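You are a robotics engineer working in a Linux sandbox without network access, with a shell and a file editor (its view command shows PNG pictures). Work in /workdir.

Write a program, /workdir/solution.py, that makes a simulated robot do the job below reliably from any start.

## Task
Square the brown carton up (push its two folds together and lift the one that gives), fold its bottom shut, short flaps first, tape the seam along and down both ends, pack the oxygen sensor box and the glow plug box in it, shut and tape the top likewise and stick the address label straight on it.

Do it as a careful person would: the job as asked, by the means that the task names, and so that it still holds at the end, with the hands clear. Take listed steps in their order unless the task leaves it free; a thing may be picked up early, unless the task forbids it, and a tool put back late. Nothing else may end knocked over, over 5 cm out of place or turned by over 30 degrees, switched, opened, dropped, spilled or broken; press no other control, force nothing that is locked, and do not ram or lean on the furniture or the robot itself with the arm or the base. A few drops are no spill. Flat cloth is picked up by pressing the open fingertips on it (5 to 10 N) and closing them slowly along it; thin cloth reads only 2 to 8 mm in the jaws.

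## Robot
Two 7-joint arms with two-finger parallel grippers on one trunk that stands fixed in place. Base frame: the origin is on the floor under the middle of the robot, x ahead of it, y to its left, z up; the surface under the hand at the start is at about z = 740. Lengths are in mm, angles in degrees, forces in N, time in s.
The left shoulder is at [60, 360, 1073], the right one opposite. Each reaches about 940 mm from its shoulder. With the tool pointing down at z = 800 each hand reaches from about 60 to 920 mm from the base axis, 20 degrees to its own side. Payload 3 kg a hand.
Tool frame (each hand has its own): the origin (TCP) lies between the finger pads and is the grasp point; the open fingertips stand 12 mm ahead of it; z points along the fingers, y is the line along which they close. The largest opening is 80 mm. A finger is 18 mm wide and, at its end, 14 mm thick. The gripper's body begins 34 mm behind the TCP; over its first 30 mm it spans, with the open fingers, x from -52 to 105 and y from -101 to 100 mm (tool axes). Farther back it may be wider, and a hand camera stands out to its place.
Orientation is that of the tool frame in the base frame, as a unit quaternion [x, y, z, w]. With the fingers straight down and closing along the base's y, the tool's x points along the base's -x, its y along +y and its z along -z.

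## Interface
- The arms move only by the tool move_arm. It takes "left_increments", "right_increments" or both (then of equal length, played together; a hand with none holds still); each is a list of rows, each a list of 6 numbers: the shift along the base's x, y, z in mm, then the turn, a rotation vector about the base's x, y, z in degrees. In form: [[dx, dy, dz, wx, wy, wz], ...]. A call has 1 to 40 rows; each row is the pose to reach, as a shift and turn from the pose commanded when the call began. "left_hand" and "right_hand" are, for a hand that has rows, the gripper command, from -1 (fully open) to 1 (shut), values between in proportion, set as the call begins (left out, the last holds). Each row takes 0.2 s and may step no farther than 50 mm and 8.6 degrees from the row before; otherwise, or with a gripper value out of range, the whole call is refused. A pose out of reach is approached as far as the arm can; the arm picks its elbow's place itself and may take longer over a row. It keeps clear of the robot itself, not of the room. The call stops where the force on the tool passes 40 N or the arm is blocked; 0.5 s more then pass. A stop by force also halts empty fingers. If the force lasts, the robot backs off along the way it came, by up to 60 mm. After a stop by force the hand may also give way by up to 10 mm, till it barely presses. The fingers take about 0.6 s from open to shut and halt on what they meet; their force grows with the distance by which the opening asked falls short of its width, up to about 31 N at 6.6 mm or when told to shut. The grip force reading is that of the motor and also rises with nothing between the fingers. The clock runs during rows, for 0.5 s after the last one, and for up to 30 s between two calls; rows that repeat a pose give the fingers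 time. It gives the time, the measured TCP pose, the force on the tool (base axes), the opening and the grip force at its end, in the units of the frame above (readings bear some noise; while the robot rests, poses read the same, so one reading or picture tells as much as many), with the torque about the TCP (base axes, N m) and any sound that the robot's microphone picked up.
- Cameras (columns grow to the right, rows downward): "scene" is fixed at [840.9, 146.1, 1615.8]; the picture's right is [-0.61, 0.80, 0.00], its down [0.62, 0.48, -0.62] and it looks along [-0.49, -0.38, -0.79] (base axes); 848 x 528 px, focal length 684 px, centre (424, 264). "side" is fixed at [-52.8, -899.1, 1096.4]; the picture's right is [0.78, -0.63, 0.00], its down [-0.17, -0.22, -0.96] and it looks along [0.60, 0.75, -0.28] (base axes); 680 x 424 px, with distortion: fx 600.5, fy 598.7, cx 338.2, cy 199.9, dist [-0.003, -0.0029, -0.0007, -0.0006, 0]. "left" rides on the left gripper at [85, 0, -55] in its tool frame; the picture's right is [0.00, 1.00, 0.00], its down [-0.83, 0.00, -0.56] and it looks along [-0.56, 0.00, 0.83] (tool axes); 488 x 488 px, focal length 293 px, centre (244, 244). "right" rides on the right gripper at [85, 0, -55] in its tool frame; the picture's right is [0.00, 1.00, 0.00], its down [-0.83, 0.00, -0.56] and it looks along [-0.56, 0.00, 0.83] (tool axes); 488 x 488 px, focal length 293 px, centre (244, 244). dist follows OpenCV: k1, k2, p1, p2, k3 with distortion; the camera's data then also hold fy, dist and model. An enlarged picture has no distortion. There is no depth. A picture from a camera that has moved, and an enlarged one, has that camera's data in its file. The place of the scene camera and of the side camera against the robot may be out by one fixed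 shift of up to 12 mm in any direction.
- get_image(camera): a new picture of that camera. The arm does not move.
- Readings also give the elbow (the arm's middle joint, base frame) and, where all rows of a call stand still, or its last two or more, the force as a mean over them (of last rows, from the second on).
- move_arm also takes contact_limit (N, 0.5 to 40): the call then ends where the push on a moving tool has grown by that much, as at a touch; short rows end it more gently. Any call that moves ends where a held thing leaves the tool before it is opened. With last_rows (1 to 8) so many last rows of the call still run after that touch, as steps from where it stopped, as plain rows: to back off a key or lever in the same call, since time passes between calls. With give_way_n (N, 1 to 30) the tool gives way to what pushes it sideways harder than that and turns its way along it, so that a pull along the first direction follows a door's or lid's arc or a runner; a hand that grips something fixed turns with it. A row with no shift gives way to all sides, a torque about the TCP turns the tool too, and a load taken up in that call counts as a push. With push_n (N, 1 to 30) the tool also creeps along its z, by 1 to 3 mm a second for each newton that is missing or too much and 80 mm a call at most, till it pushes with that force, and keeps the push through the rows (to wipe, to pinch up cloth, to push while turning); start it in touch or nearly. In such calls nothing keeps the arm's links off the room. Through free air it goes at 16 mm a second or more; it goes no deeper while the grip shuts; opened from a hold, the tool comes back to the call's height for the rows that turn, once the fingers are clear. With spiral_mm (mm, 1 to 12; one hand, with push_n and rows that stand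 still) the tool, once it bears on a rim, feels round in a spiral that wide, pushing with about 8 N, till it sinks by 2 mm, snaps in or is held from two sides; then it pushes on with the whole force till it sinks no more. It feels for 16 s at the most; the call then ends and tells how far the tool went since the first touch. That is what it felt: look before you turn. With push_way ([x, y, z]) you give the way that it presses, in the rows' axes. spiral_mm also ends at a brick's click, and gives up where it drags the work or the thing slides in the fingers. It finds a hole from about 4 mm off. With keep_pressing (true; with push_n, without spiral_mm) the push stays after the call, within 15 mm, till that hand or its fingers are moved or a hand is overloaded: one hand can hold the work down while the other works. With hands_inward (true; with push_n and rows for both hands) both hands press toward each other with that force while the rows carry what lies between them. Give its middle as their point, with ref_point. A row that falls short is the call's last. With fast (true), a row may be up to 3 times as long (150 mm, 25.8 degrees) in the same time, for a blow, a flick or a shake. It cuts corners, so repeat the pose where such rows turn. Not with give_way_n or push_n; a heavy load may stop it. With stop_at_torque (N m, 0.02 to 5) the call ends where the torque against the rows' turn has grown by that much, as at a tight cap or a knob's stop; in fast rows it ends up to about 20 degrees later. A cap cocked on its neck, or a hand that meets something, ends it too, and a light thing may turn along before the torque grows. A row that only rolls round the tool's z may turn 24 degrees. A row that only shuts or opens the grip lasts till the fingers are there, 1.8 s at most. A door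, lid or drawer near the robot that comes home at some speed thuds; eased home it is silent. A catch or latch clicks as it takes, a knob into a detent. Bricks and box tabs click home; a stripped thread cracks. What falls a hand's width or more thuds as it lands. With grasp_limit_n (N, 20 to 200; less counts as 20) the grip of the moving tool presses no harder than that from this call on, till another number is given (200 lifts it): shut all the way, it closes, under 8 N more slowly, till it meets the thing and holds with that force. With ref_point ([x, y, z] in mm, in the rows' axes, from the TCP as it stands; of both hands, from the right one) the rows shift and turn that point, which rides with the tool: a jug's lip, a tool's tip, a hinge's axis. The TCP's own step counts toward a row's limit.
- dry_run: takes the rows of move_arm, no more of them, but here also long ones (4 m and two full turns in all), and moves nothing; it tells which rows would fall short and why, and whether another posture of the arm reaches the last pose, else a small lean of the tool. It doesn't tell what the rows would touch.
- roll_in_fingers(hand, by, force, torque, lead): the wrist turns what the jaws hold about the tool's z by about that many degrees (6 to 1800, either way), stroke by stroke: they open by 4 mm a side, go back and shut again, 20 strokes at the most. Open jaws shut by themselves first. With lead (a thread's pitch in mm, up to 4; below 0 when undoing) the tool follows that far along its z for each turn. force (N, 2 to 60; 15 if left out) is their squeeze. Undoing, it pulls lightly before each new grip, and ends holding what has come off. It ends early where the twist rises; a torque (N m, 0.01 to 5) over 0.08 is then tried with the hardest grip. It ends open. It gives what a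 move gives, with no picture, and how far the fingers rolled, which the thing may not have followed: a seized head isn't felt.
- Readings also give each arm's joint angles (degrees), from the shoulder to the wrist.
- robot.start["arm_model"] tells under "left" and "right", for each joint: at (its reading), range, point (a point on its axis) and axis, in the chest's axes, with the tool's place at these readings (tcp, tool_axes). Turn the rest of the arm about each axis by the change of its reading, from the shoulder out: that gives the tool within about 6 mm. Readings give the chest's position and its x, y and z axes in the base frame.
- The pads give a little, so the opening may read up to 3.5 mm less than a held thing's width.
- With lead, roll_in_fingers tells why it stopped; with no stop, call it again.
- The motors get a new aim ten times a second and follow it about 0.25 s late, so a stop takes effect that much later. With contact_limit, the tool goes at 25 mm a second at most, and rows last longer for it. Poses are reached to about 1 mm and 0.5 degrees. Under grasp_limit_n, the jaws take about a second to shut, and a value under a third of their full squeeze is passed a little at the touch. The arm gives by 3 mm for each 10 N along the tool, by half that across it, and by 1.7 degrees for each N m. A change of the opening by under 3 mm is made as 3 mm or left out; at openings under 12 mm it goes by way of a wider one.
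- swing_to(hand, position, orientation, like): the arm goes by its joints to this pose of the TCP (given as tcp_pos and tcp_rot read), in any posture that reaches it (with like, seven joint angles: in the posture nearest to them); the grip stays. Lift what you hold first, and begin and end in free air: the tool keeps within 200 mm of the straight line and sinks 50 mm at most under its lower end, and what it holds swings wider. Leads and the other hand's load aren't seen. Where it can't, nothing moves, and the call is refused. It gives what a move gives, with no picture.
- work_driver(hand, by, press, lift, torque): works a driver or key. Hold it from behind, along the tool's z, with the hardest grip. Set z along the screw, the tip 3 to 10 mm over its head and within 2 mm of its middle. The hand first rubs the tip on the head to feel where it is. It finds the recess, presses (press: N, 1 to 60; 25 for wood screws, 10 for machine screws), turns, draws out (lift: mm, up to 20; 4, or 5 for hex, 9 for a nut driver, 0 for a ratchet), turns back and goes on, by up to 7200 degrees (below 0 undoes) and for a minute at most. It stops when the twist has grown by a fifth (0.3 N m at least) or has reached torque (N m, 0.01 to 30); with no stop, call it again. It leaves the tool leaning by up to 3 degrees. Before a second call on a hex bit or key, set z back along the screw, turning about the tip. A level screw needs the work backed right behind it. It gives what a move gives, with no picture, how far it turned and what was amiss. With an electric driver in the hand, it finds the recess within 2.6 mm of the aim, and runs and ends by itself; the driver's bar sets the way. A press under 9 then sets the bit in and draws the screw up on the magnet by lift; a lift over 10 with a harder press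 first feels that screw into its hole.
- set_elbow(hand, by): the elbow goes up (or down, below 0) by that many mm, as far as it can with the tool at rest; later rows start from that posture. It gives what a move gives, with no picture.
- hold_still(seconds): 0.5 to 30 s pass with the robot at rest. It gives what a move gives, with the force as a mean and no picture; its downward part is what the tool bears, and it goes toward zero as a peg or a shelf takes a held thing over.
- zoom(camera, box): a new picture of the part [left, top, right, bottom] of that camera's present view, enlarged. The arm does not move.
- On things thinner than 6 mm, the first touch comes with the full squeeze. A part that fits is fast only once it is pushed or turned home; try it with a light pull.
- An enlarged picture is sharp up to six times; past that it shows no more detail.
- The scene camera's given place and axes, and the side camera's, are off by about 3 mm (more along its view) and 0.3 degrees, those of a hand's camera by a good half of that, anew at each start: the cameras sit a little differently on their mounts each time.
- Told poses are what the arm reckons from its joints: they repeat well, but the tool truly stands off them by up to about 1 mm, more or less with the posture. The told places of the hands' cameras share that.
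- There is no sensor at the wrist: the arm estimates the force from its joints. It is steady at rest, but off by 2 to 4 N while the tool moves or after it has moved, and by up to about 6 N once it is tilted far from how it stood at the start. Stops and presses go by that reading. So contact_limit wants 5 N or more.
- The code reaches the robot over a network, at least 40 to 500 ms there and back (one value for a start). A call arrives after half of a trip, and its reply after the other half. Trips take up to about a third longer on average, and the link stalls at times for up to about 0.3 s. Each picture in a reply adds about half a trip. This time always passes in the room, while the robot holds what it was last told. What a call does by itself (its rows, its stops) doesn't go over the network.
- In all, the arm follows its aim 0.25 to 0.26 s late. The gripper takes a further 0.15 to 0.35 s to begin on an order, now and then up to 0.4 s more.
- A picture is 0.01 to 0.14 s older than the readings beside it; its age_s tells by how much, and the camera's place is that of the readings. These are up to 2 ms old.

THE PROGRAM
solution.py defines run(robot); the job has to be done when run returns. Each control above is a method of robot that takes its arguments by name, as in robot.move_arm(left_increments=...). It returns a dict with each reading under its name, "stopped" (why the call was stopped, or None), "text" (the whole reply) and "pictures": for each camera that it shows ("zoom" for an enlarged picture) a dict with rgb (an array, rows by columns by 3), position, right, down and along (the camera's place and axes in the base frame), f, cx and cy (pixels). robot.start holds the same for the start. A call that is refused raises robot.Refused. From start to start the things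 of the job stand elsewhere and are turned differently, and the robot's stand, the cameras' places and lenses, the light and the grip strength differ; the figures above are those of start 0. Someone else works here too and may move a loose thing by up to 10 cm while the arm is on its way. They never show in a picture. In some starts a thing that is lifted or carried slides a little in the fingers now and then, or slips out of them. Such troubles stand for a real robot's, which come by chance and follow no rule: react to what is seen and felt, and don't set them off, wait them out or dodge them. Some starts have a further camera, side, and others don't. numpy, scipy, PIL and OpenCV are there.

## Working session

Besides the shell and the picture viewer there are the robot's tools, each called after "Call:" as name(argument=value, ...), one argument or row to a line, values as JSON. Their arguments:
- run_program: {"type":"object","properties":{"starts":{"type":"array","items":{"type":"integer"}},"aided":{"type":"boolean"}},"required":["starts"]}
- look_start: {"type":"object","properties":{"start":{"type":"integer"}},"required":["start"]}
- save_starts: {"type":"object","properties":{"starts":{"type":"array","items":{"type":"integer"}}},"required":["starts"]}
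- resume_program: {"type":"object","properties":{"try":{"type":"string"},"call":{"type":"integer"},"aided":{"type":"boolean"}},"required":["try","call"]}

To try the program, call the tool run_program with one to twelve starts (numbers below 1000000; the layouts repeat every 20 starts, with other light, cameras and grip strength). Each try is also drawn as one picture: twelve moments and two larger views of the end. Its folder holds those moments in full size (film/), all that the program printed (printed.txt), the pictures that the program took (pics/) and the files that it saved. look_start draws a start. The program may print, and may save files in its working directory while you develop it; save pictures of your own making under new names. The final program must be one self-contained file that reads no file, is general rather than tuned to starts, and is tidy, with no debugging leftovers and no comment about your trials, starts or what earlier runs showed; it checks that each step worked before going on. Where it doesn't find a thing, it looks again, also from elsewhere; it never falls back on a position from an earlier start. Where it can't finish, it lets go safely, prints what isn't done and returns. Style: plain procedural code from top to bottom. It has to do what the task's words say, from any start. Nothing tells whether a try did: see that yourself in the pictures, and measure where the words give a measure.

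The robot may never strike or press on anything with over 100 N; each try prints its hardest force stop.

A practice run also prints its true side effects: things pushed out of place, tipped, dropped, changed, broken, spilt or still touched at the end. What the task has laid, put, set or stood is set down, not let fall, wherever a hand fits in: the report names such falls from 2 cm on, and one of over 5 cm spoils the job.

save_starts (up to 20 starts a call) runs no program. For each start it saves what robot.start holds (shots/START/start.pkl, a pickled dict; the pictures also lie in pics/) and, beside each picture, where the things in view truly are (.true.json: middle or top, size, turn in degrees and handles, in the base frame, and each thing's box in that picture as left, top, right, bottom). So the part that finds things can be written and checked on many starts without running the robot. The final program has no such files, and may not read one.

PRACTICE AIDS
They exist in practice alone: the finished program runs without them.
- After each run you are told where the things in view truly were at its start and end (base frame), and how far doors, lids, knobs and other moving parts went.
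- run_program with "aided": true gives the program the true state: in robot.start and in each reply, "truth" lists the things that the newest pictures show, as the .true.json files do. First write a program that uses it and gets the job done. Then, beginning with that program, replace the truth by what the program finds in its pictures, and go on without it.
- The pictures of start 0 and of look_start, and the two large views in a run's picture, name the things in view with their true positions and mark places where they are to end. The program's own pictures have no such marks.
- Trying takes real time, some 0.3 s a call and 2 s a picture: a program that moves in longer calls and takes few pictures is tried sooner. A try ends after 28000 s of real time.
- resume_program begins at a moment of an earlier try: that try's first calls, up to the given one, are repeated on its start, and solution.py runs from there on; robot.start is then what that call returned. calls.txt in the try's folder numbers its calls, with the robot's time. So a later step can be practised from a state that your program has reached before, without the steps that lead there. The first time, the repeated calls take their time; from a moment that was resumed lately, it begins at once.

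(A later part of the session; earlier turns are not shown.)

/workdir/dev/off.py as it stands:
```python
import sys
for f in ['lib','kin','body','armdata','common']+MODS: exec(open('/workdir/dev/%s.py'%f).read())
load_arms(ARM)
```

```bash
cd /workdir && cat src/5_steps.py | sed -n 1,420p
```

```text
# ------------------------------------------------------------------ choosing where to work
def rim_points(half, middle=(0, 0)):
    sides = np.linspace(-1, 1, 9)
    return np.array([(middle[0] + half[0] * a, middle[1] + half[1] * b, 12)
                     for a in sides for b in sides if max(abs(a), abs(b)) == 1])


def best_place(azimuths, strokes, means, footprint, support, height=0.0, loads={}):
    """The place near the carton where it stands free and the arms can play all the strokes, and the one that brings it there.

    A stroke may be given as a list of ways to play it."""
    here, strokes = world['carton'], [ways if isinstance(ways, list) else [ways] for ways in strokes]
    swept = footprint if world['stance'] == 'lying' else rim_points(HALF)
    to_pack = [name for name in BOXES if name in world['blocks'] and world['stance'] == 'upright']

    def best_of(places, seeds):
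        frames = np.array([here] + places)
        away = np.arange(len(frames)) > 0
        cost = 1.5 * away + np.linalg.norm(frames[:, :3, 3] - here[:3, 3], axis=1) / 150
        cost += np.linalg.norm(twist(here, frames), axis=1) / 60
        on_way = np.array([blend(np.broadcast_to(here, frames.shape), frames, part / 8) for part in range(1, 8)])
        cost += lack(clearance(apply(on_way, swept), 0, ('carton',)).min(axis=0), 10)
        cost += lack(clearance(apply(frames, footprint), 0, ('carton',)), 25)
        for name in to_pack:
            out = np.abs(apply(np.linalg.inv(frames) @ world[name], BOX_ROOM)) - HALF
            cost += 2 * lack(np.linalg.norm(np.maximum(out, 0), axis=-1).min(axis=1), 65)
        feet = apply(frames, support)
        cost += lack((feet[..., 0] - world['edge'][0] - world['edge'][1] * feet[..., 1]).min(axis=1), 20)
        for ways in strokes:
            for poses in in_frames(raised(frames, height), ways[0]).values():
                alive = cost < 30
                cost[alive] += lack(clearance(apply(poses[:, alive], HAND[:, :3]), HAND[:, 3], ('carton',)).min(axis=0), 12) / 2
        for ways in [*strokes, [means]]:
            alive = np.argsort(cost)[:700]
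            alive = alive[cost[alive] < cost[alive[0]] + 25]
            frames, cost, away = frames[alive], cost[alive], away[alive]
            costs = [rehearse(in_frames(raised(frames, height), paths), seeds, loads if ways is strokes[0] else {})[0]
                     for paths in ways]
            cost += np.min(costs, axis=0) * (away | (ways[0] is not means))
        return frames[cost.argmin()]
    rough = best_of([place(*figures) for figures in itertools.product(range(320, 721, 20), range(-380, 1, 25), azimuths)], 4)
    return best_of([shift((x, y, 0)) @ rough @ turn(Z, a)
                    for x, y, a in itertools.product((-10, 0, 10), range(-24, 25, 12), (-3, 0, 3))], 10)


# ------------------------------------------------------------------ the steps
def at_height(paths, height):
    return {h: [raised(T, height) for T in path] for h, path in paths.items()}


def find_lying():
    return find_carton('lying'), world['figures'][0]


def find_standing(height):
    """The frame in the middle of the standing carton's walls."""
    return raised(find_carton('bottom up' if height == RIM else 'upright'), height)


def note_flaps(short, long):
    note_carton(world['carton'], world['stance'], short, short, long, long, 0)


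def approach(frame, paths, **how):
    """Bring the hands to the start of a stroke on the carton, and see that it has not been moved meanwhile."""
    take_up(frame, paths, **how)
    if any(carton_has_moved(photo(h)) for h in paths if not bot[h, 'busy'] and reading(h, 'opening') > 75):
        raise Trouble('the carton has been moved')


def first_look():
    views = survey(*FINDERS)
    guesses = [(*(p[:2] + np.array([cos(a), sin(a)]) * WIDTH / 2), a)
               for p in patches(views, 'brown', 0, 30000) for a in range(10, 180, 20)]
    if not guesses:
        raise Trouble('could not find the carton')
    note_carton(place(*fit_carton(views, lambda: lying_shape(2), guesses, ())[0]), 'lying', 2)


def slide(paths, end):
    """Press on the carton with both hands and slide it over the table."""
    start = world['carton']
    approach(start, paths)
    stroke(start, paths, slice(1, 2), speed=150, opening=50)
    stroke(start, paths, slice(2, 3))
    stroke(start, paths, slice(3, 4), speed=10)
    move({h: [bot[h]] * 4 for h in HANDS}, push_n=7)
    move({h: [end @ np.linalg.inv(start) @ bot[h]] for h in HANDS}, swivel=12, push_n=7)
    stroke(end, paths, slice(1, None, -1), speed=100)
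    note_carton(end, world['stance'], *world['figures'])


def open_walls(frame, angle):
    """Push the folds together and lift the one that gives; then the right hand alone overbends the walls."""
    frame = frame @ shift(X * drift(angle))
    paths, further = squaring(angle, min(10 + 1.3 * bot['failures'], 12.6)), overbending()
    approach(frame, paths)
    stroke(frame, paths, slice(1, 2), speed=150, opening=40)
    stroke(frame, paths, slice(2, 3), speed=40)
    stroke(frame, paths, slice(3, 4), speed=15)
    if angle < 8:
        stroke(frame, paths, slice(4, 9), speed=30)
        if np.linalg.norm(reading('right', 'force')) > 18:
            stroke(frame, paths, slice(7, 1, -1), speed=30)
            raise Trouble('the carton tilted and did not open')
    stroke(frame, paths, slice(9 if angle < 8 else 4, None), speed=40)
    for _ in range(2):
        nudge(['right'], Z * 0, push_n=18, push_way=[0, 0, -1], keep_pressing=True)
    move({'left': [frame @ shift(way) @ paths['left'][-1] for way in ((20, 0, 10), (50, 0, 90), (130, 0, 240))]}, speed=100)
    bot['right'] = frame @ further['right'][0]
    stroke(frame, further, slice(1, 3), speed=35, push_n=15, push_way=[0, 0, -1])
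    stroke(frame, further, slice(3, 5), speed=12, push_n=15, push_way=[0, 0, -1])
    call('hold_still', seconds=10 if angle < 8 else 30)
    stroke(frame, further, slice(5, -2), speed=20)
    stroke(frame, further, slice(-2, None), speed=100)
    note_carton(frame @ shift(-X * drift(90)), 'lying', 90)


def square_up():
    """Open the flat carton where there is room, measure its walls and trim them to square."""
    frame, angle = find_lying()
    if angle < 8:
        angle, squared = 2, shift(-X * drift(90))
        flat = rim_points(((LENGTH + WIDTH) / 2, RIM), (-WIDTH / 2, 0))
        strokes = [squaring(), overbending(), standing_up(squared, squared)]
        goal = best_place(np.arange(67.5, 121, 7.5), strokes, flat_press(), flat, rim_points((LENGTH / 2, 70)))
        if apart(frame, goal) > 1:
            slide(flat_press(), goal)
            frame = find_lying()[0]
    if angle < 87:
        open_walls(frame, angle)
        frame, angle = find_lying()
    for _ in range(3):
        if 1.2 < abs(angle - 90) < 15:
            paths = trimming(angle)
            approach(frame, paths)
            stroke(frame, paths, slice(1, 2), speed=120, opening=40)
            stroke(frame, paths, slice(2, 5), speed=15)
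            stroke(frame, paths, slice(5, None), speed=120)
            frame, angle = find_lying()
    if abs(angle - 90) > 3:
        raise Trouble('the walls stand at %.0f degrees' % angle)
    look_round()


def roll_carton(paths):
    """Play a stroke that rolls the carton over between the fingertips."""
    approach(np.eye(4), paths)
    move({h: p[1] for h, p in paths.items()}, speed=80, opening=45)
    stroke(np.eye(4), paths, slice(2, 3))
    stroke(np.eye(4), paths, slice(3, 4), speed=15)
    stroke(np.eye(4), paths, slice(4, -4), speed=75, swivel=20)
    stroke(np.eye(4), paths, slice(-4, -2), speed=25)
    stroke(np.eye(4), paths, slice(-2, None), speed=100)


def stand_bottom_up():
    if bot['failures']:
        find_carton('lying', 'bottom up')
    if world['stance'] == 'lying':
        paths = standing_up(np.eye(4), np.eye(4))
        end = best_place(np.arange(67.5, 121, 7.5), [at_height(pinching(), RIM)], paths, rim_points(HALF), rim_points(HALF))
        roll_carton(standing_up(world['carton'], end))
        note_carton(end, 'bottom up', 0, 0, 0, 0, 0)
        find_carton('bottom up', 'lying')
    if world['stance'] == 'lying':
        raise Trouble('the carton still lies on its side')


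def carry(end, height, spread):
    """Carry the open carton by its long flaps to a place."""
    *bent, skew = world['figures'][2:]

    def lay_out(option):
        return carrying(raised(world['carton'], height), raised(end, height), *option, spread, skew if abs(skew) > 2 else 0, bent)
    paths = lay_out(easiest(list(itertools.product((1, -1), (85, 62, 100, -85))), lay_out))
    approach(np.eye(4), paths)
    stroke(np.eye(4), paths, slice(1, 2), speed=120, opening=80)
    feel_way(np.eye(4), paths, slice(2, 3))
    close_on(HANDS, 'a flap', 1.5, 8)
    stroke(np.eye(4), paths, slice(3, 6), speed=60, swivel=20)
    stroke(np.eye(4), paths, slice(6, -1), speed=25, swivel=15)
    note_carton(end, world['stance'], *world['figures'])
    jaws(HANDS, 80)
    stroke(np.eye(4), paths, slice(-1, None), speed=120)


def spread_long_flaps(height, *further):
    """Bring the carton to where the short flaps can be folded, and bend the long ones out of the hands' way."""
    if bot['failures']:
        find_standing(height)
    strokes = [short_flap_folding(1), pinching(True), *further]
    carry(best_place(np.arange(40, 76, 5), strokes, pinching(), rim_points(HALF), rim_points(HALF), height), height, True)


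def fold_short_flaps(height):
    """Both hands must feel their flap push back."""
    if bot['failures']:
        spread_long_flaps(height)
    frame, paths = find_standing(height), short_flap_folding(1)
    approach(frame, paths)
    stroke(frame, paths, slice(1, 2), speed=120, opening=80)
    stroke(frame, paths, slice(2, 10))
    flat = {h: reading(h, 'force') for h in HANDS}
    stroke(frame, paths, slice(10, 15), speed=20)
    pushes = [(flat[h] - reading(h, 'force')) @ frame[:3, 0] * SIDE[h] for h in HANDS]
    call('hold_still', seconds=1 + 3 * bot['failures'])
    stroke(frame, paths, slice(15, -1), speed=30)
    stroke(frame, paths, slice(-1, None), speed=150)
    if min(pushes) < 3:
        raise Trouble('a finger missed its short flap')
    find_standing(height)
    note_carton(world['carton'], world['stance'], 90, 90, *world['figures'][2:])


def fold_long_flaps(height):
    """Bring the carton to where it can be taped, and fold."""
    if bot['failures']:
        fold_short_flaps(height)
    goal = best_place(np.arange(12, 49, 4), [taping_paths(), long_flap_folding()], pinching(),
                      rim_points(HALF), rim_points((90, 50)), height, {'right': GUN_LOAD})
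    if apart(goal, world['carton']) > 1:
        carry(goal, height, False)
    frame, paths = find_standing(height), long_flap_folding()
    approach(frame, paths)
    stroke(frame, paths, slice(1, 2), speed=120, opening=80)
    feel_way(frame, paths, slice(2, 9), 18)
    stroke(frame, paths, slice(9, 11), speed=20)
    call('hold_still', seconds=6)
    stroke(frame, paths, slice(11, -1), speed=30)
    stroke(frame, paths, slice(-1, None), speed=150)
    note_flaps(90, 50)


def come_over(name, plan):
    """Bring the open hand over a thing, and lower while its camera shows the thing where it was; gives the stroke."""
    for _ in range(4):
        paths = plan()
        (hand, poses), = paths.items()
        take_up(world[name], paths, ignore=(name,))
        jaws([hand], 80)
        for row in range(2):
            expected = world[name]
            feel_way(expected, paths, slice(row, row + 1))
            found = FINDERS[name]([photo(hand)])
            if found is None or apart(found @ poses[2], expected @ poses[2]) > 20:
                break
            world[name] = blend(expected, found, 0.5) if row else found
        else:
            return paths
        stroke(expected, paths, slice(1), speed=120)
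        if found is None:
            survey(name)
        else:
            world[name] = found
    raise Trouble('could not get over the ' + name)


def pick_up(hand, name, load, pose, home):
    """Note what the hand now holds and where it belongs, and lift it from the pose."""
    bot[hand, 'busy'], bot[hand, 'load'], bot[hand, 'home'] = name, load, home
    world['blocks'].pop(name, None)
    stroke(np.eye(4), picking(pose, hand), slice(1, None, -1), speed=100)


def release(hand, opening=80):
    jaws([hand], opening, grasp_limit_n=200)
    bot[hand, 'busy'], bot[hand, 'load'] = None, NO_LOAD


def set_down(hand, pose):
    """Lower what the hand holds until it rests at about that pose, let go and rise."""
    move({hand: raised(pose, -8)}, speed=15, contact_limit=7)
    release(hand, max(reading(hand, 'opening') + 2 * BOX_PLAY, 56))
    stroke(np.eye(4), picking(pose, hand), slice(1, 2), speed=60)
    stroke(np.eye(4), picking(pose, hand), slice(1), speed=90, opening=80)


def put_back(hand):
    """Set what the hand holds down where it belongs, or farther out if something is in the way there."""
    name = bot[hand, 'busy']
    for out in (0, 150, 300):
        pose = shift(X * out) @ bot[hand, 'home']
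        take_up(np.eye(4), picking(pose, hand), loads={hand: bot[hand, 'load']}, ignore=())
        if not move({hand: raised(pose, 20)}, contact_limit=15):
            break
        stroke(np.eye(4), picking(pose, hand), slice(1))
    set_down(hand, pose)
    found = FINDERS[name]([photo(hand)])
    if found is not None:
        world[name] = found


def over_gun(paths):
    rest = world['gun rest']
    come_over('tape gun', lambda: paths)
    if world['gun rest'] != rest:
        raise Trouble('the tape gun rests another way than it seemed to')
    return world['tape gun']


def topple_gun():
    paths = toppling(world['gun rest'])
    frame = over_gun(paths)
    world['gun rest'] = None
    feel_way(frame, paths, slice(2, 3), opening=24)
    stroke(frame, paths, slice(3, 4), speed=30)
    stroke(frame, paths, slice(4, None), speed=100, opening=80)
    survey('tape gun')


def lift_gun(grip, load):
    paths = picking(grip, 'right')
    frame = over_gun(paths)
    feel_way(frame, paths, slice(2, 3))
    world['gun rest'] = None
    close_on(['right'], 'the handle', 18, 27)
    pick_up('right', 'tape gun', load, frame @ grip, world.setdefault('home', frame) @ grip)


def gun_is_home():
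    if world['gun rest'] is None:
        survey('tape gun')
    return world['gun rest'] == 'plate down' and apart(world['tape gun'], world.get('home', world['tape gun'])) < 30


def gun_efforts(options, lay_out, **how):
    return efforts(options, lay_out, ignore=('tape gun',), seeds=12, **how)


def fetch_gun(effort):
    """Where that spares effort, a fallen gun is first carried into the open by whatever grip has room; it may sag in it."""
    rest, clear = world['gun rest'], shift(X * max(0, 480 - world['home'][0, 3])) @ world['home']
    grips = [handle_grip(rest, x, *way) for x in (-64, -90) for way in ((-17, -1), (0, -1), (12, -1), (-17, 1), (0, 1))]
    costs = sum(gun_efforts(grips, lambda grip: picking(frame @ grip, 'right')) for frame in (world['tape gun'], clear))
    costs += np.arange(len(grips)) / 2
    if costs.min() + 15 < effort:
        grip = grips[costs.argmin()]
        pivot = shift(grip[:3, 3])
        sags = [pivot @ turn(Y, sag) @ np.linalg.inv(pivot) @ GUN_RESTS[rest] for sag in (0, 35)]
        lift_gun(grip, np.vstack([held_by(np.linalg.solve(gun, grip), GUN) for gun in sags]))
        bot['right', 'home'] = clear @ grip
        put_back('right')
        survey('tape gun')


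def turn_gun_over():
    def lay_out(goal):
        return {'right': world['tape gun'] @ turning_over(np.linalg.solve(world['tape gun'], goal))['right']}
    goals = [world['home'] @ turn(Z, a) for a in range(15, 360, 30)]
    taking = gun_efforts(goals, lambda goal: picking(goal @ GUN_PICK, 'right'), loads={'right': GUN_LOAD})
    fetch_gun(min(gun_efforts(goals, lay_out) + taking))
    goal = goals[np.argmin(gun_efforts(goals, lay_out) + taking)]
    over_gun(turning_over(np.linalg.solve(world['tape gun'], goal)))
    paths = lay_out(goal)
    world['gun rest'] = None
    feel_way(np.eye(4), paths, slice(2, 3))
    close_on(['right'], 'the handle', 18, 27, 20)
    stroke(np.eye(4), paths, slice(3, -1))
    release('right')
    stroke(np.eye(4), paths, slice(-1, None), speed=100)
    survey('tape gun')


def take_gun():
    """A gun that has fallen is first brought to lie on its plate again."""
    if world['gun rest'] is None:
        survey('tape gun')
    if world['gun rest'] in ('on its roll', 'on its back'):
        topple_gun()
    if world['gun rest'] == 'plate up':
        turn_gun_over()
    if world['gun rest'] != 'plate down':
        raise Trouble('the tape gun does not lie on its plate')
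    if not gun_is_home():
        fetch_gun(gun_efforts([world['tape gun']], lambda frame: picking(frame @ GUN_PICK, 'right'))[0])
    lift_gun(GUN_PICK, GUN_LOAD)


def bear_down(force):
    """Step the gun down until it presses with a force; gives the reading from before it touched."""
    nudge(['right'], Z * -1, speed=15)
    free, push = reading('right', 'force')[2], 0
    for _ in range(14):
        nudge(['right'], Z * (-2 if push < force - 4 else -1))
        push = reading('right', 'force')[2] - free
        if push > force:
            return free
    raise Trouble('the roller does not meet the carton')


def lay_tape(frame):
    """Lay one strip from end to end and cut it."""
    legs, slip, sink = taping(), np.eye(4), 0.0

    def play(name, speed, **options):
        holds, guns = legs[name]
        paths = {'left': [holding(*key) for key in holds], 'right': [gun_at(*key) @ slip for key in guns]}
        stroke(frame, {h: path for h, path in paths.items() if path}, speed=speed, **options)

    def roll_on(name):
        """Tape sticks only under a firm push, so the height is set anew after each short stretch."""
        nonlocal sink
        for key in legs[name][1]:
            step = np.clip(0.3 * (9.5 + free - reading('right', 'force')[2]), -4, 2)
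            sink += step
            move({'right': [raised(bot['right'], -step), raised(frame @ gun_at(*key) @ slip, -sink)]}, speed=30)
    approach(frame, taping_paths(), loads={'right': GUN_LOAD})
    play('astride', 60, opening=80)
    play('hold', 30, opening=14)
    play('to wall', 80)
    play('up', 25)
    free = bear_down(7)
    slip = np.linalg.solve(frame @ gun_at(*legs['on top'][1][0]), bot['right'])
    roll_on('first part')
    play('make way', 120)
    roll_on('second part')
    play('come back', 100)
```

```bash
cd /workdir && cat src/5_steps.py | sed -n 420,700p
```

```text
    play('come back', 100)
    unloaded = reading('left', 'force')[2]
    play('hold again', 25)
    if reading('left', 'force')[2] - unloaded < 2.5:
        raise Trouble('the carton has slid away under the gun')
    roll_on('third part')
    play('down', 25)
    play('cut', 30, swivel=12)
    play('leave', 80)


def tape(height):
    """A strip that has a gap or misses an end is gone over with another."""
    frame, strips = find_standing(height), world['strips']
    while not (strips.get(height) and is_taped(frame)):
        if strips.get(height) == 3:
            print('the tape may not cover all of the seam')
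            break
        take_gun()
        lay_tape(frame)
        strips[height] = strips.get(height, 0) + 1
        put_back('right')
        frame = find_standing(height)
    if not gun_is_home():
        take_gun()
        put_back('right')
    if not gun_is_home():
        raise Trouble('the tape gun is not in its place')


def turn_on_end():
    start, here = find_carton('bottom up', 'on end'), np.eye(4)
    if world['stance'] == 'bottom up':
        strokes = [turning_on_end(here, here), [righting(lean) for lean in RIGHTING_LEANS]]
        footprint = rim_points((155, HALF[1]), (18, 0))
        goal = best_place(np.arange(-10, 26, 5), strokes, shut_press(RIM), footprint, rim_points((60, 60)))
        if apart(start, goal) > 1:
            slide(shut_press(RIM), goal)
            start = find_carton('bottom up')
        roll_carton(turning_on_end(start, goal))
        note_carton(goal, 'on end')
        find_carton('on end', 'bottom up')
    if world['stance'] == 'bottom up':
        raise Trouble('the carton still stands bottom up')


def set_upright():
    if bot['failures']:
        find_carton('on end', 'upright')
    if world['stance'] == 'on end':
        frame = world['carton']
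        paths = easiest([righting(lean) for lean in RIGHTING_LEANS], lambda paths: {'left': frame @ paths['left']}, seeds=20)
        approach(frame, paths)
        stroke(frame, paths, slice(1, 3), speed=80, opening=50)
        feel_way(frame, paths, slice(3, 4))
        close_on(['left'], 'the flap', 1.5, 8)
        stroke(frame, paths, slice(4, -2), swivel=15)
        note_carton(frame @ shift(X * 50), 'upright', 0, 0, 0, 0, 0)
        jaws(['left'], 50)
        stroke(frame, paths, slice(-2, None), speed=80)
        find_carton('upright', 'on end')
    if world['stance'] == 'on end':
        raise Trouble('the carton still stands on end')


def open_top():
    look_round()
    spread_long_flaps(HALF[2], packing(BOARD))


def best_grip(name):
    """The cost and the stroke of the plainest grip that suits an arm and leaves the fingers room beside the box's neighbours."""
    options = list(itertools.product((0, 180), (-22, -16, -36), (0, 10, -10, 18, -18)))
    y = BOXES[name][0][1] / 2 + BOX_PLAY + PAD / 2
    fingers = np.array([(0, side * (y + out), z, r) for side in (1, -1) for out, z, r in ((0, 2, 10), (6, -20, 12))])
    choices = []
    for h in HANDS:
        costs = efforts(options, lambda option: picking(world[name] @ box_grip(*option), h), ignore=(name,), loads={h: fingers})
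        choices += [(cost + abs(x + 22) / 10 + abs(roll) / 5 + (h == 'right'), h, (end, x, roll))
                    for cost, (end, x, roll) in zip(costs, options)]
    cost, hand, option = min(choices)
    return cost, picking(box_grip(*option), hand)


def plan_picking(name):
    cost, paths = best_grip(name)
    if cost > 10:
        spread_long_flaps(HALF[2], packing(BOARD))
        find_standing(HALF[2])
        cost, paths = best_grip(name)
    return paths


def is_packed(name, frame, view):
    """Whether the box's colour fills a good part of its own size inside the carton."""
    (length, width, height), colour = BOXES[name]
    level = shift(Z * (BOARD + height + sum(world['packed'].values()) - HALF[2]))
    inside = corners((-LENGTH / 2, -WIDTH / 2, 0), (LENGTH / 2, WIDTH / 2, 0))
    return colour_share(view, colour, [inside], frame @ level) * LENGTH * WIDTH > 0.3 * length * width


def way_in(hand, frame):
    floor = BOARD + sum(world['packed'].values())
    return packing(floor, easiest([1, -1], lambda camera: {hand: frame @ packing(floor, camera)['left']}), hand)


def pack(name):
    """A box that slipped on its way is looked for in the carton first, then on the table."""
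    _, width, height = BOXES[name][0]
    frame = find_standing(HALF[2])
    if name not in world['blocks']:
        take_up(frame, way_in('left', frame))
        if is_packed(name, frame, photo('left')):
            world['packed'][name] = height
            return
        survey(name)
    paths = come_over(name, lambda: plan_picking(name))
    (hand, poses), = paths.items()
    frame, grip = raised(world['carton'], HALF[2]), world[name] @ poses[2]
    inward = way_in(hand, frame)
    feel_way(world[name], paths, slice(2, 3), opening=width + 2 * BOX_PLAY)
    close_on([hand], 'the ' + name, height - 5, width + 8, 20)
    upright = reading(hand, 'opening') > (width + height) / 2
    pick_up(hand, name, BOX_LOAD, grip, grip)
    take_up(frame, inward, loads={hand: BOX_LOAD})
    if move({hand: raised(frame @ inward[hand][2], 14)}, contact_limit=15):
        raise Trouble('the %s met something on its way in' % name)
    set_down(hand, frame @ inward[hand][2])
    if not is_packed(name, frame, photo(hand)):
        raise Trouble('the %s is not where it was put' % name)
    world['packed'][name] = height if upright else width


def find_shut():
    return raised(find_carton('shut'), HALF[2])


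def take_label():
    paths, feeder = come_over('feeder', peeling), world['feeder']
    stroke(feeder, paths, slice(2, 3), opening=36)
    feel_way(feeder, paths, slice(3, 5), speed=20)
    stroke(feeder, paths, slice(5, 6), speed=12, opening=0)
    jaws(['right'], 0)
    stroke(feeder, paths, slice(6, None), speed=40)
    bot['right', 'busy'], bot['right', 'load'] = 'label', LABEL_LOAD
    if label_is_on(photo('right'), feeder):
        release('right')
        raise Trouble('the label is still on the feeder')


def place_for_label():
    find_shut()
    goal = best_place(np.arange(30, 76, 5), [labelling(), smoothing()], shut_press(0),
                      rim_points(HALF), rim_points((90, 50)), HALF[2])
    if apart(goal, world['carton']) > 1:
        slide(shut_press(HALF[2]), goal)
        find_shut()


def stick_label():
    if not bot['right', 'busy']:
        return
    frame, paths = find_shut() if bot['failures'] else raised(world['carton'], HALF[2]), labelling()
    approach(frame, paths, loads={'right': LABEL_LOAD})
    jaws(['left'], 20)
    stroke(frame, paths, slice(1, 2), speed=100)
    stroke(frame, paths, slice(2, 3), speed=25)
    bot['right', 'busy'] = None
    stroke(frame, paths, slice(3, 7), speed=20)
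    release('right', 24)
    stroke(frame, paths, slice(7, 9), speed=15)
    stroke(frame, paths, slice(9, None), speed=80)


def smooth_label():
    """Press the label down and see that it lies on the top."""
    frame, paths = find_shut() if bot['failures'] else raised(world['carton'], HALF[2]), smoothing()
    approach(frame, paths)
    stroke(frame, paths, slice(1, 2), speed=60, opening=26)
    stroke(frame, paths, slice(2, -1), speed=20)
    stroke(frame, paths, slice(-1, None), speed=100)
    label = find_label(look(apply(frame, LABEL_PLACE), 330, bot['failures'] % 3), frame)
    if label is None:
        raise Trouble('the label does not show on the carton')
    print('the label lies %.0f degrees off straight' % abs(azimuth(label)))


def let_go():
    """After a trouble: open the hands and draw them back and up; a box or gun that is still held is put back."""
    call('hold_still', seconds=1.5)
    for h in HANDS:
        bot[h] = measured(h)
        if bot[h, 'busy'] != 'label' and not (bot[h, 'busy'] and reading(h, 'opening') > 15):
            release(h)
    for h in HANDS:
        if bot[h][2, 3] < TABLE + 330:
            back = bot[h] @ shift(Z * (0 if bot[h, 'busy'] else -30))
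            try:
                move({h: [back, raised(back, np.clip(TABLE + 330 - back[2, 3], 40, 200))]}, speed=80)
            except Trouble as trouble:
                print('the %s hand drew back only in part: %s' % (h, trouble))
    for h in HANDS:
        if bot[h, 'busy'] not in (None, 'label'):
            put_back(h)


def attempt(step):
    """Every step begins by looking at how things stand, so one that fails is simply begun again."""
    for bot['failures'] in range(7):
        try:
            if bot['failures']:
                let_go()
                look_round()
            return step()
        except (Trouble, bot['robot'].Refused) as trouble:
            last = trouble
            print('trouble:', trouble)
    raise Trouble(last)


STEPS = [('find the things', first_look),
         ('square the carton', square_up),
         ('stand it bottom up', stand_bottom_up),
         ('open the bottom', lambda: spread_long_flaps(RIM)),
         ('fold the short bottom flaps', lambda: fold_short_flaps(RIM)),
         ('fold the long bottom flaps', lambda: fold_long_flaps(RIM)),
         ('tape the bottom', lambda: tape(RIM)),
         ('turn the carton on end', turn_on_end),
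         ('set it upright', set_upright),
         ('open the top', open_top),
         ('pack the oxygen sensor box', lambda: pack('oxygen sensor box')),
         ('pack the glow plug box', lambda: pack('glow plug box')),
         ('fold the short top flaps', lambda: fold_short_flaps(HALF[2])),
         ('fold the long top flaps', lambda: fold_long_flaps(HALF[2])),
         ('tape the top', lambda: tape(HALF[2])),
         ('turn the carton for the label', place_for_label),
         ('take the label', take_label),
         ('stick the label on', stick_label),
         ('smooth the label', smooth_label)]


def begin(robot):
    bot.update(robot=robot, reply=robot.start, failures=0)
    world.update(blocks={'trunk': [block(np.eye(4), (-400, -130, 0), (-60, 130, 1700))]}, packed={}, strips={})
    load_arms(robot.start)
    for h in HANDS:
        bot[h], bot[h, 'load'], bot[h, 'busy'] = measured(h), NO_LOAD, None


def run(robot):
    begin(robot)
    for done, (name, step) in enumerate(STEPS):
        try:
            attempt(step)
        except Trouble as trouble:
            print('could not %s: %s' % (name, trouble))
            print('not done: ' + ', '.join(name for name, step in STEPS[done:]))
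            break
    else:
        print('the carton is packed, taped and labelled')
    try:
        let_go()
        park(*HANDS)
    except (Trouble, robot.Refused) as trouble:
        print('the hands may not be clear:', trouble)
```

```bash
cd /workdir && cat src/2_arms.py; cat tools/why.py tools/off.py tools/pv.py
```

```text
# ------------------------------------------------------------------ a model of the arms
# Balls (x, y, z, radius) that cover a hand in its tool frame; the first four are its fingers.
HAND = np.array([(0, y, z, r) for y, z, r in ((-27, 2, 10), (27, 2, 10), (-33, -20, 12), (33, -20, 12))]
                + [(0, y, -52, 18) for y in range(-84, 85, 24)] + [(0, y, -76, 25) for y in range(-76, 77, 38)]
                + [(-39, 0, -60, 15), (-39, 0, -72, 15), (100, 0, -67, 19), (65, 0, -80, 14), (0, 0, -135, 48),
                   (15, 68, -132, 27), (15, -68, -132, 27), (0, 0, -195, 52), (0, 0, -235, 54)], float)
NO_LOAD = np.zeros((0, 4))
USUAL_JOINTS = np.array([0, 0, 0, 120, 0, 60, -45.0])
REST = np.array([-20, -20, 0, 120, 0, 80, -20.0])
LEAST_BEND = 25.0      # of the elbow; a straighter arm counts as stretched


def load_arms(start):
    chest, axes = np.array(start['chest position']), np.array(start['chest axes']).T
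    for h in HANDS:
        model = start['arm_model'][h]
        axis = np.array([unit(axes @ a) for a in model['axis']])
        tip = shift(chest + axes @ model['tcp'])
        tip[:3, :3] = Rotation.from_matrix(axes @ np.array(model['tool_axes']).T).as_matrix()
        limits = np.array(model['range']).T
        limits[0, 3] = LEAST_BEND
        bot[h, 'arm'] = dict(at=np.array(model['at']), range=limits, axis=axis, tip=tip,
                             point=np.array(model['point']) @ axes.T + chest,
                             cross=np.array([np.cross(np.eye(3), a) for a in axis]))


def forward(hand, joints):
    """Tool poses, joint points and joint axes for rows of joint angles."""
    arm = bot[hand, 'arm']
    angle = (joints - arm['at'])[..., None, None]
    turns = np.eye(3) + sin(angle) * arm['cross'] + (1 - cos(angle)) * (arm['cross'] @ arm['cross'])
    T = np.tile(np.eye(4), (len(joints), 1, 1))
    points, axes = np.zeros((2, len(joints), 7, 3))
    for i in range(7):
        points[:, i], axes[:, i] = T[:, :3, :3] @ arm['point'][i] + T[:, :3, 3], T[:, :3, :3] @ arm['axis'][i]
        T[:, :3, :3] = T[:, :3, :3] @ turns[:, i]
        T[:, :3, 3] = points[:, i] - T[:, :3, :3] @ arm['point'][i]
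    return T @ arm['tip'], points, axes


def inverse(hand, joints, goals, rounds):
    """The least joint motion toward the goals, and by how many mm they are still missed."""
    low, high = bot[hand, 'arm']['range']
    for i in range(rounds + 1):
        T, points, axes = forward(hand, joints)
        M = goals[:, :3, :3] @ np.swapaxes(T[:, :3, :3], 1, 2)
        spin = (M - np.swapaxes(M, 1, 2))[:, [2, 0, 1], [1, 2, 0]] / 2
        size = np.linalg.norm(spin, axis=1) + 1e-9
        spin *= (np.arctan2(size, (np.trace(M, axis1=1, axis2=2) - 1) / 2) / size)[:, None]
        error = np.hstack([(goals[:, :3, 3] - T[:, :3, 3]) / 1000, spin])
        if i == rounds:
            return joints, np.linalg.norm(error * [1000, 1000, 1000, 200, 200, 200], axis=1)
        J = np.concatenate([np.cross(axes, T[:, None, :3, 3] - points) / 1000, axes], axis=2)
        for _ in range(2):
            change = np.degrees(J @ np.linalg.solve(np.swapaxes(J, 1, 2) @ J + 1e-5 * np.eye(6), error[..., None]))[..., 0]
            J = J * ~((joints <= low) & (change < 0) | (joints >= high) & (change > 0))[..., None]
        change *= np.minimum(1, 30 / (np.abs(change).max(axis=1, keepdims=True) + 1e-9))
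        joints = np.clip(joints + change, low, high)


def balls(hand, joints, load=NO_LOAD):
    """Balls that cover hand, load and arm (the six last are its fixed stand), for joint angles of any shape."""
    T, P, A = forward(hand, joints.reshape(-1, 7))
    ahead = A[:, 4] * np.sign(np.sum(A[:, 4] * (P[:, 4] - P[:, 3]), axis=1, keepdims=True))
    links = [(P[:, 4] - ahead * d - A[:, 5] * s * SIDE[hand], r) for d, s, r in
             ((0, 0, 58), (0, 70, 58), (65, 90, 34), (120, 82, 32), (175, 50, 48), (230, 0, 60), (310, 0, 60))]
    links += [(P[:, 3] + A[:, 3] * s, 62) for s in (-55, 55)] + [(P[:, 0] + (P[:, 2] - P[:, 0]) * t, 62) for t in (0.85, 0.6)]
    links += [(P[:, 0] + (P[:, 2] - P[:, 0]) * 0.35, 62)] + [(P[:, 1] + A[:, 1] * s, 62) for s in (-92, 92)]
    links += [(P[:, 0] - Z * d, r) for d, r in ((0, 62), (95, 64), (200, 75))]
    held = np.vstack([HAND, load])
    middles = np.concatenate([apply(T, held[:, :3]), np.stack([c for c, r in links], axis=1)], axis=1)
    radii = np.r_[held[:, 3], [r for c, r in links]]
    return middles.reshape(*joints.shape[:-1], -1, 3), radii


def held_by(grip, thing):
    """A thing's balls in the frame of the tool that grips it."""
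    return np.column_stack([apply(np.linalg.inv(grip), thing[:, :3]), thing[:, 3]])


def gap(a, b):
    """The least distance between two sets of balls."""
    square = (a[0] ** 2).sum(-1)[..., :, None] + (b[0] ** 2).sum(-1)[..., None, :] - 2 * a[0] @ np.swapaxes(b[0], -1, -2)
    return (np.sqrt(np.maximum(square, 0)) - a[1][:, None] - b[1]).min(axis=(-1, -2))


def clearance(middles, radii, ignore=()):
    """The least distance of balls from the things that stand on the table."""
    least = np.full(middles.shape[:-2], 1000.0)
    for name, blocks in world['blocks'].items():
        for T, half in blocks if name not in ignore else ():
            out = np.abs((middles - T[:3, 3]) @ T[:3, :3]) - half
            distance = np.linalg.norm(np.maximum(out, 0), axis=-1) + np.minimum(out.max(axis=-1), 0)
            least = np.minimum(least, (distance - radii).min(axis=-1))
    return least


def lack(have, want):
    """A cost that is nil where there is as much room as wanted, and 10 where there is none."""
    return 10 * (np.maximum(want - have, 0) / want) ** 2


def other(hand):
    return HANDS[1 - HANDS.index(hand)]


def arm_now(hand):
    return balls(hand, reading(hand, 'joint angles'), bot[hand, 'load'])


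def follow(hand, rows, seeds, ignore=('carton',), load=NO_LOAD, beside=None):
    """For each column of rows of tool poses: the cost of the best posture that follows it, and its joint angles."""
    count = rows.shape[1]
    spread = np.random.default_rng(bot['failures']).uniform(-1, 1, (seeds, 7)) * [50, 20, 50, 20, 110, 30, 0]
    spread[:2] = 0
    spread[:, 6] = np.resize([-75, 75], seeds)
    joints = np.tile(USUAL_JOINTS + spread, (count, 1))
    joints[:, 0] += np.repeat(np.degrees(np.arctan2(360 - rows[0, :, 1, 3] * SIDE[hand], rows[0, :, 0, 3])), seeds)
    goals = np.repeat(rows, seeds, axis=1)
    joints, miss = inverse(hand, joints, goals[0], 18)
    track = [joints]
    for goal in goals[1:]:
        joints, missed = inverse(hand, joints, goal, 3)
        miss = np.maximum(miss, missed)
        track.append(joints)
    track = np.array(track)
    low, high = bot[hand, 'arm']['range']
    cost = 10 * np.maximum(miss - 1, 0) + lack(np.minimum(track - low, high - track).min(axis=(0, 2)), 10)
    cost += np.maximum(np.abs(np.diff(track, axis=0, prepend=track[:1])).max(axis=(0, 2)) - 25, 0) / 2
    cost += np.abs(track[..., [0, 2]]).max(axis=(0, 2)) / 100
    alive = np.flatnonzero(cost < 100)
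    if len(alive):
        stand, rooms = arm_now(other(hand)), []
        for i, joints in enumerate(track[:, alive]):
            middles, radii = balls(hand, joints, load)
            moving, height = (middles[:, :-6], radii[:-6]), middles[..., 2] - radii - TABLE
            rooms.append([lack(clearance(*moving, ignore), 15), lack(height[:, 4:len(HAND)].min(axis=1), 15),
                          lack(height[:, -17:-8].min(axis=1), 50), lack(gap(moving, (stand[0][-6:], stand[1][-6:])) - 15, 35),
                          lack(gap((middles[:, :-15], radii[:-15]), (middles[:, -6:], radii[-6:])) - 12, 28)])
            if beside is not None:
                rooms[-1].append(lack(gap(moving, (beside[0][i, alive // seeds], beside[1])) + (5 if i else -12), 20))
        cost[alive] += np.max(rooms, axis=0).sum(axis=0)
    best = np.arange(count) * seeds + cost.reshape(count, seeds).argmin(axis=1)
    return cost[best], track[:, best]


def rehearse(paths, seeds=4, loads={}, **options):
    """The cost of playing paths together, and the joint angles. A path's entries are poses or stacks of alternatives.

    Each arm in turn picks its posture beside that of the other."""
    hands = list(paths)
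    keys = np.concatenate([np.reshape(paths[h], (len(paths[h]), -1, 4, 4)) for h in hands], axis=1)
    rows = np.split(np.array(filled(keys, 70, 16)), len(hands), axis=1)
    costs, tracks, beside = {}, {}, None
    for h, own in list(zip(hands, rows)) * len(hands):
        costs[h], tracks[h] = follow(h, own, seeds, load=loads.get(h, NO_LOAD), beside=beside, **options)
        beside = balls(h, tracks[h], loads.get(h, NO_LOAD))
    return sum(costs.values()), tracks


def in_frames(frames, paths):
    """A stroke put into each of several frames."""
    return {h: np.asarray(frames) @ np.array(p)[:, None] for h, p in paths.items()}


def efforts(options, lay_out, **how):
    """The cost of the stroke that each of several options gives."""
    strokes = [lay_out(option) for option in options]
    return rehearse({h: np.stack([s[h] for s in strokes], axis=1) for h in strokes[0]}, **how)[0]


def easiest(options, lay_out, **how):
    return options[int(np.argmin(efforts(options, lay_out, **how)))]


# ------------------------------------------------------------------ going from one stroke to the next
def swing(hand, joints, halvings=2):
    """Go to a posture by the joints; a swing that is refused as a whole is tried in halves."""
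    T = forward(hand, joints[None])[0][0]
    try:
        reply = call('swing_to', hand=hand, position=T[:3, 3].tolist(), like=joints.tolist(),
                     orientation=Rotation.from_matrix(T[:3, :3]).as_quat().tolist())
    except bot['robot'].Refused:
        if not halvings:
            raise
        swing(hand, (reading(hand, 'joint angles') + joints) / 2, halvings - 1)
        return swing(hand, joints, halvings - 1)
    bot[hand] = measured(hand)
    if reply['stopped']:
        raise Trouble(reply['stopped'])


def room_on_way(legs):
    """The least room that swings by the joints, one after the other, leave to the things and the other arm."""
    now = {h: reading(h, 'joint angles') for h in HANDS}
    least = []
    for hand, joints in legs:
        middles, radii = balls(hand, np.linspace(now[hand], joints, 20), bot[hand, 'load'])
        moving = middles[:, :-6], radii[:-6]
        room = np.minimum(clearance(*moving), gap(moving, balls(other(hand), now[other(hand)], bot[other(hand), 'load'])) + 20)
        least.append(np.minimum(room, (moving[0][..., 2] - moving[1]).min(axis=1) - TABLE)[1:].min())
        now[hand] = joints
    return min(least)


def travel(goals):
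    """Swing the arms to postures, directly where there is room, else by way of their rest."""
    direct = [[(h, goals[h]) for h in order] for order in itertools.permutations(goals)]
    detours = [[(h, REST) for h in first] + legs
               for first in (['left'], ['right'], HANDS, HANDS[::-1]) for legs in direct]
    routes = [legs for legs in direct + detours if all(h in goals or not bot[h, 'busy'] for h, joints in legs)]
    refusal = None
    for _ in range(4):
        legs = routes.pop(int(np.argmax([min(room_on_way(legs), 35) for legs in routes])))
        try:
            for hand, joints in legs:
                if np.abs(joints - reading(hand, 'joint angles')).max() > 1:
                    swing(hand, joints)
            return
        except bot['robot'].Refused as error:
            refusal = error
            if not routes:
                break
    raise Trouble('no way for the arm: %s' % refusal)


def park(*hands):
    travel({h: REST for h in hands})


def take_up(frame, paths, **how):
    """Bring the hands to the start of a stroke, in postures that can play all of it."""
    cost, tracks = rehearse(in_frames([frame], paths), seeds=40, **how)
    if cost[0] > 60:
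        raise Trouble('the arms have no room for this')
    goals = {h: track[0, 0] for h, track in tracks.items()}
    for h in HANDS:
        if h not in goals and not bot[h, 'busy'] and gap(balls(other(h), tracks[other(h)]), arm_now(h)).min() < 60:
            goals[h] = REST
    travel(goals)
    stroke(frame, paths, slice(1), speed=100)
def why(frame,paths,loads={},seeds=12):
    cost,tracks=rehearse(in_frames([frame],paths),seeds=seeds,loads=loads)
    print('cost %.1f'%cost[0])
    B={h:balls(h,tracks[h][:,0],loads.get(h,NO_LOAD)) for h in tracks}
    for h in tracks:
        tr=tracks[h][:,0]; low,high=bot[h,'arm']['range']; m,r=B[h]; mv=(m[:,:-6],r[:-6]); st=arm_now(other(h))
        jl=np.minimum(tr-low,high-tr); i,j=np.unravel_index(jl.argmin(),jl.shape)
        ht=m[...,2]-r-TABLE
        def mn(v): v=np.asarray(v); return '%.0f@%d'%(v.min(),v.argmin())
        print(' ',h,'rows',len(tr),'joint%d %.0f@%d'%(j+1,jl.min(),i),'jump %.0f'%np.abs(np.diff(tr,axis=0)).max(),'things',mn(clearance(*mv,('carton',))),'handz',mn(ht[:,4:len(HAND)].min(axis=1)),'armz',mn(ht[:,-17:-8].min(axis=1)),
          'stand',mn(gap(mv,(st[0][-6:],st[1][-6:]))),'own',mn(gap((m[:,:-15],r[:-15]),(m[:,-6:],r[-6:]))),'other',mn(gap(mv,B[other(h)])) if other(h) in B else '')
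    return tracks
import glob,pickle,time,sys
for f in sorted(glob.glob('/workdir/src/[0-9]*.py')): exec(compile(open(f).read(),f,'exec'))
np.set_printoptions(precision=1,suppress=True,linewidth=200)
st=pickle.load(open('/workdir/shots/0/start.pkl','rb')); load_arms(st); bot['reply']=dict(st); bot['failures']=0; world['blocks']={}
for h in HANDS: bot[h,'load']=NO_LOAD; bot[h,'busy']=False; bot['reply'][h+'_joint angles']=REST
def table(name,fn,xs,ys,azs):
    t=time.time(); C=[(x,y,a) for a in azs for x in xs for y in ys]
    cost=fn(C).reshape(len(azs),len(xs),len(ys))
    print('##',name,'%.1fs'%(time.time()-t),'cols y',ys,'az',azs)
    for i,x in enumerate(xs): print(x,' | '.join(''.join('%3s'%('#' if c>=99 else '%d'%c) for c in cost[k,i]) for k in range(len(azs))))
def set_layout(n,boxes=True):
    """obstacles of layout n from the saved truth"""
    sys.path.insert(0,'/workdir/tools'); from layouts import layout
    t=layout(n); world['blocks']={}
    for k,name in (('oxygen sensor box',)*2,('glow plug box',)*2):
        if boxes: s=np.array(BOXES[name][0]); world['blocks'][name]=[block(place(*t[k]['centre'][:2],t[k]['yaw']),s*(-.5,-.5,0),s*(.5,.5,1))]
    f=t.get('label feeder',dict(centre=(863,80),yaw=-90)); p=place(*f['centre'][:2],f['yaw']+90)
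    world['blocks']['feeder']=[block(p,FEEDER_HALF*(-1,-1,0),FEEDER_HALF*(1,1,2)),block(p,(-83,-38,70),(31,38,75))]; world['feeder']=p
    edge={14:490,10:420,9:385,11:350,17:400,1:260,3:285,2:215,12:230,19:215,18:255,6:215,15:235,13:195,8:200}.get(n,185); world['edge']=(edge,0)
    l=t.get('leaflet',dict(centre=(edge+585,f['centre'][1]-340),yaw=-90)); x,y,z=LEAFLET_HALF
    lean=place(*l['centre'][:2],l['yaw']+90)@shift(Z*z)@turn(Y,np.degrees(np.arctan2(x,z))); world['blocks']['leaflet']=[block(lean,(0,-y,-np.hypot(x,z)),(40,y,np.hypot(x,z)))]
exec(open('/workdir/tools/st.py').read())
import json
def load_view(path):
    j=json.load(open(path[:-3]+'json')); hand=path.split('_')[-1][:-4]
    v={k:(np.array(x,float) if isinstance(x,list) else x) for k,x in j.items()}; v['rgb']=cv2.imread(path)[...,::-1]
    global call
    call=lambda *a,**k:{'pictures':{hand:v}}
    return photo(hand)
def hand_pics(run): return [p for p in sorted(glob.glob('/workdir/runs/%s/pics/*.png'%run)) if p.endswith(('left.png','right.png')) and not p.split('/')[-1].startswith('000')]
```

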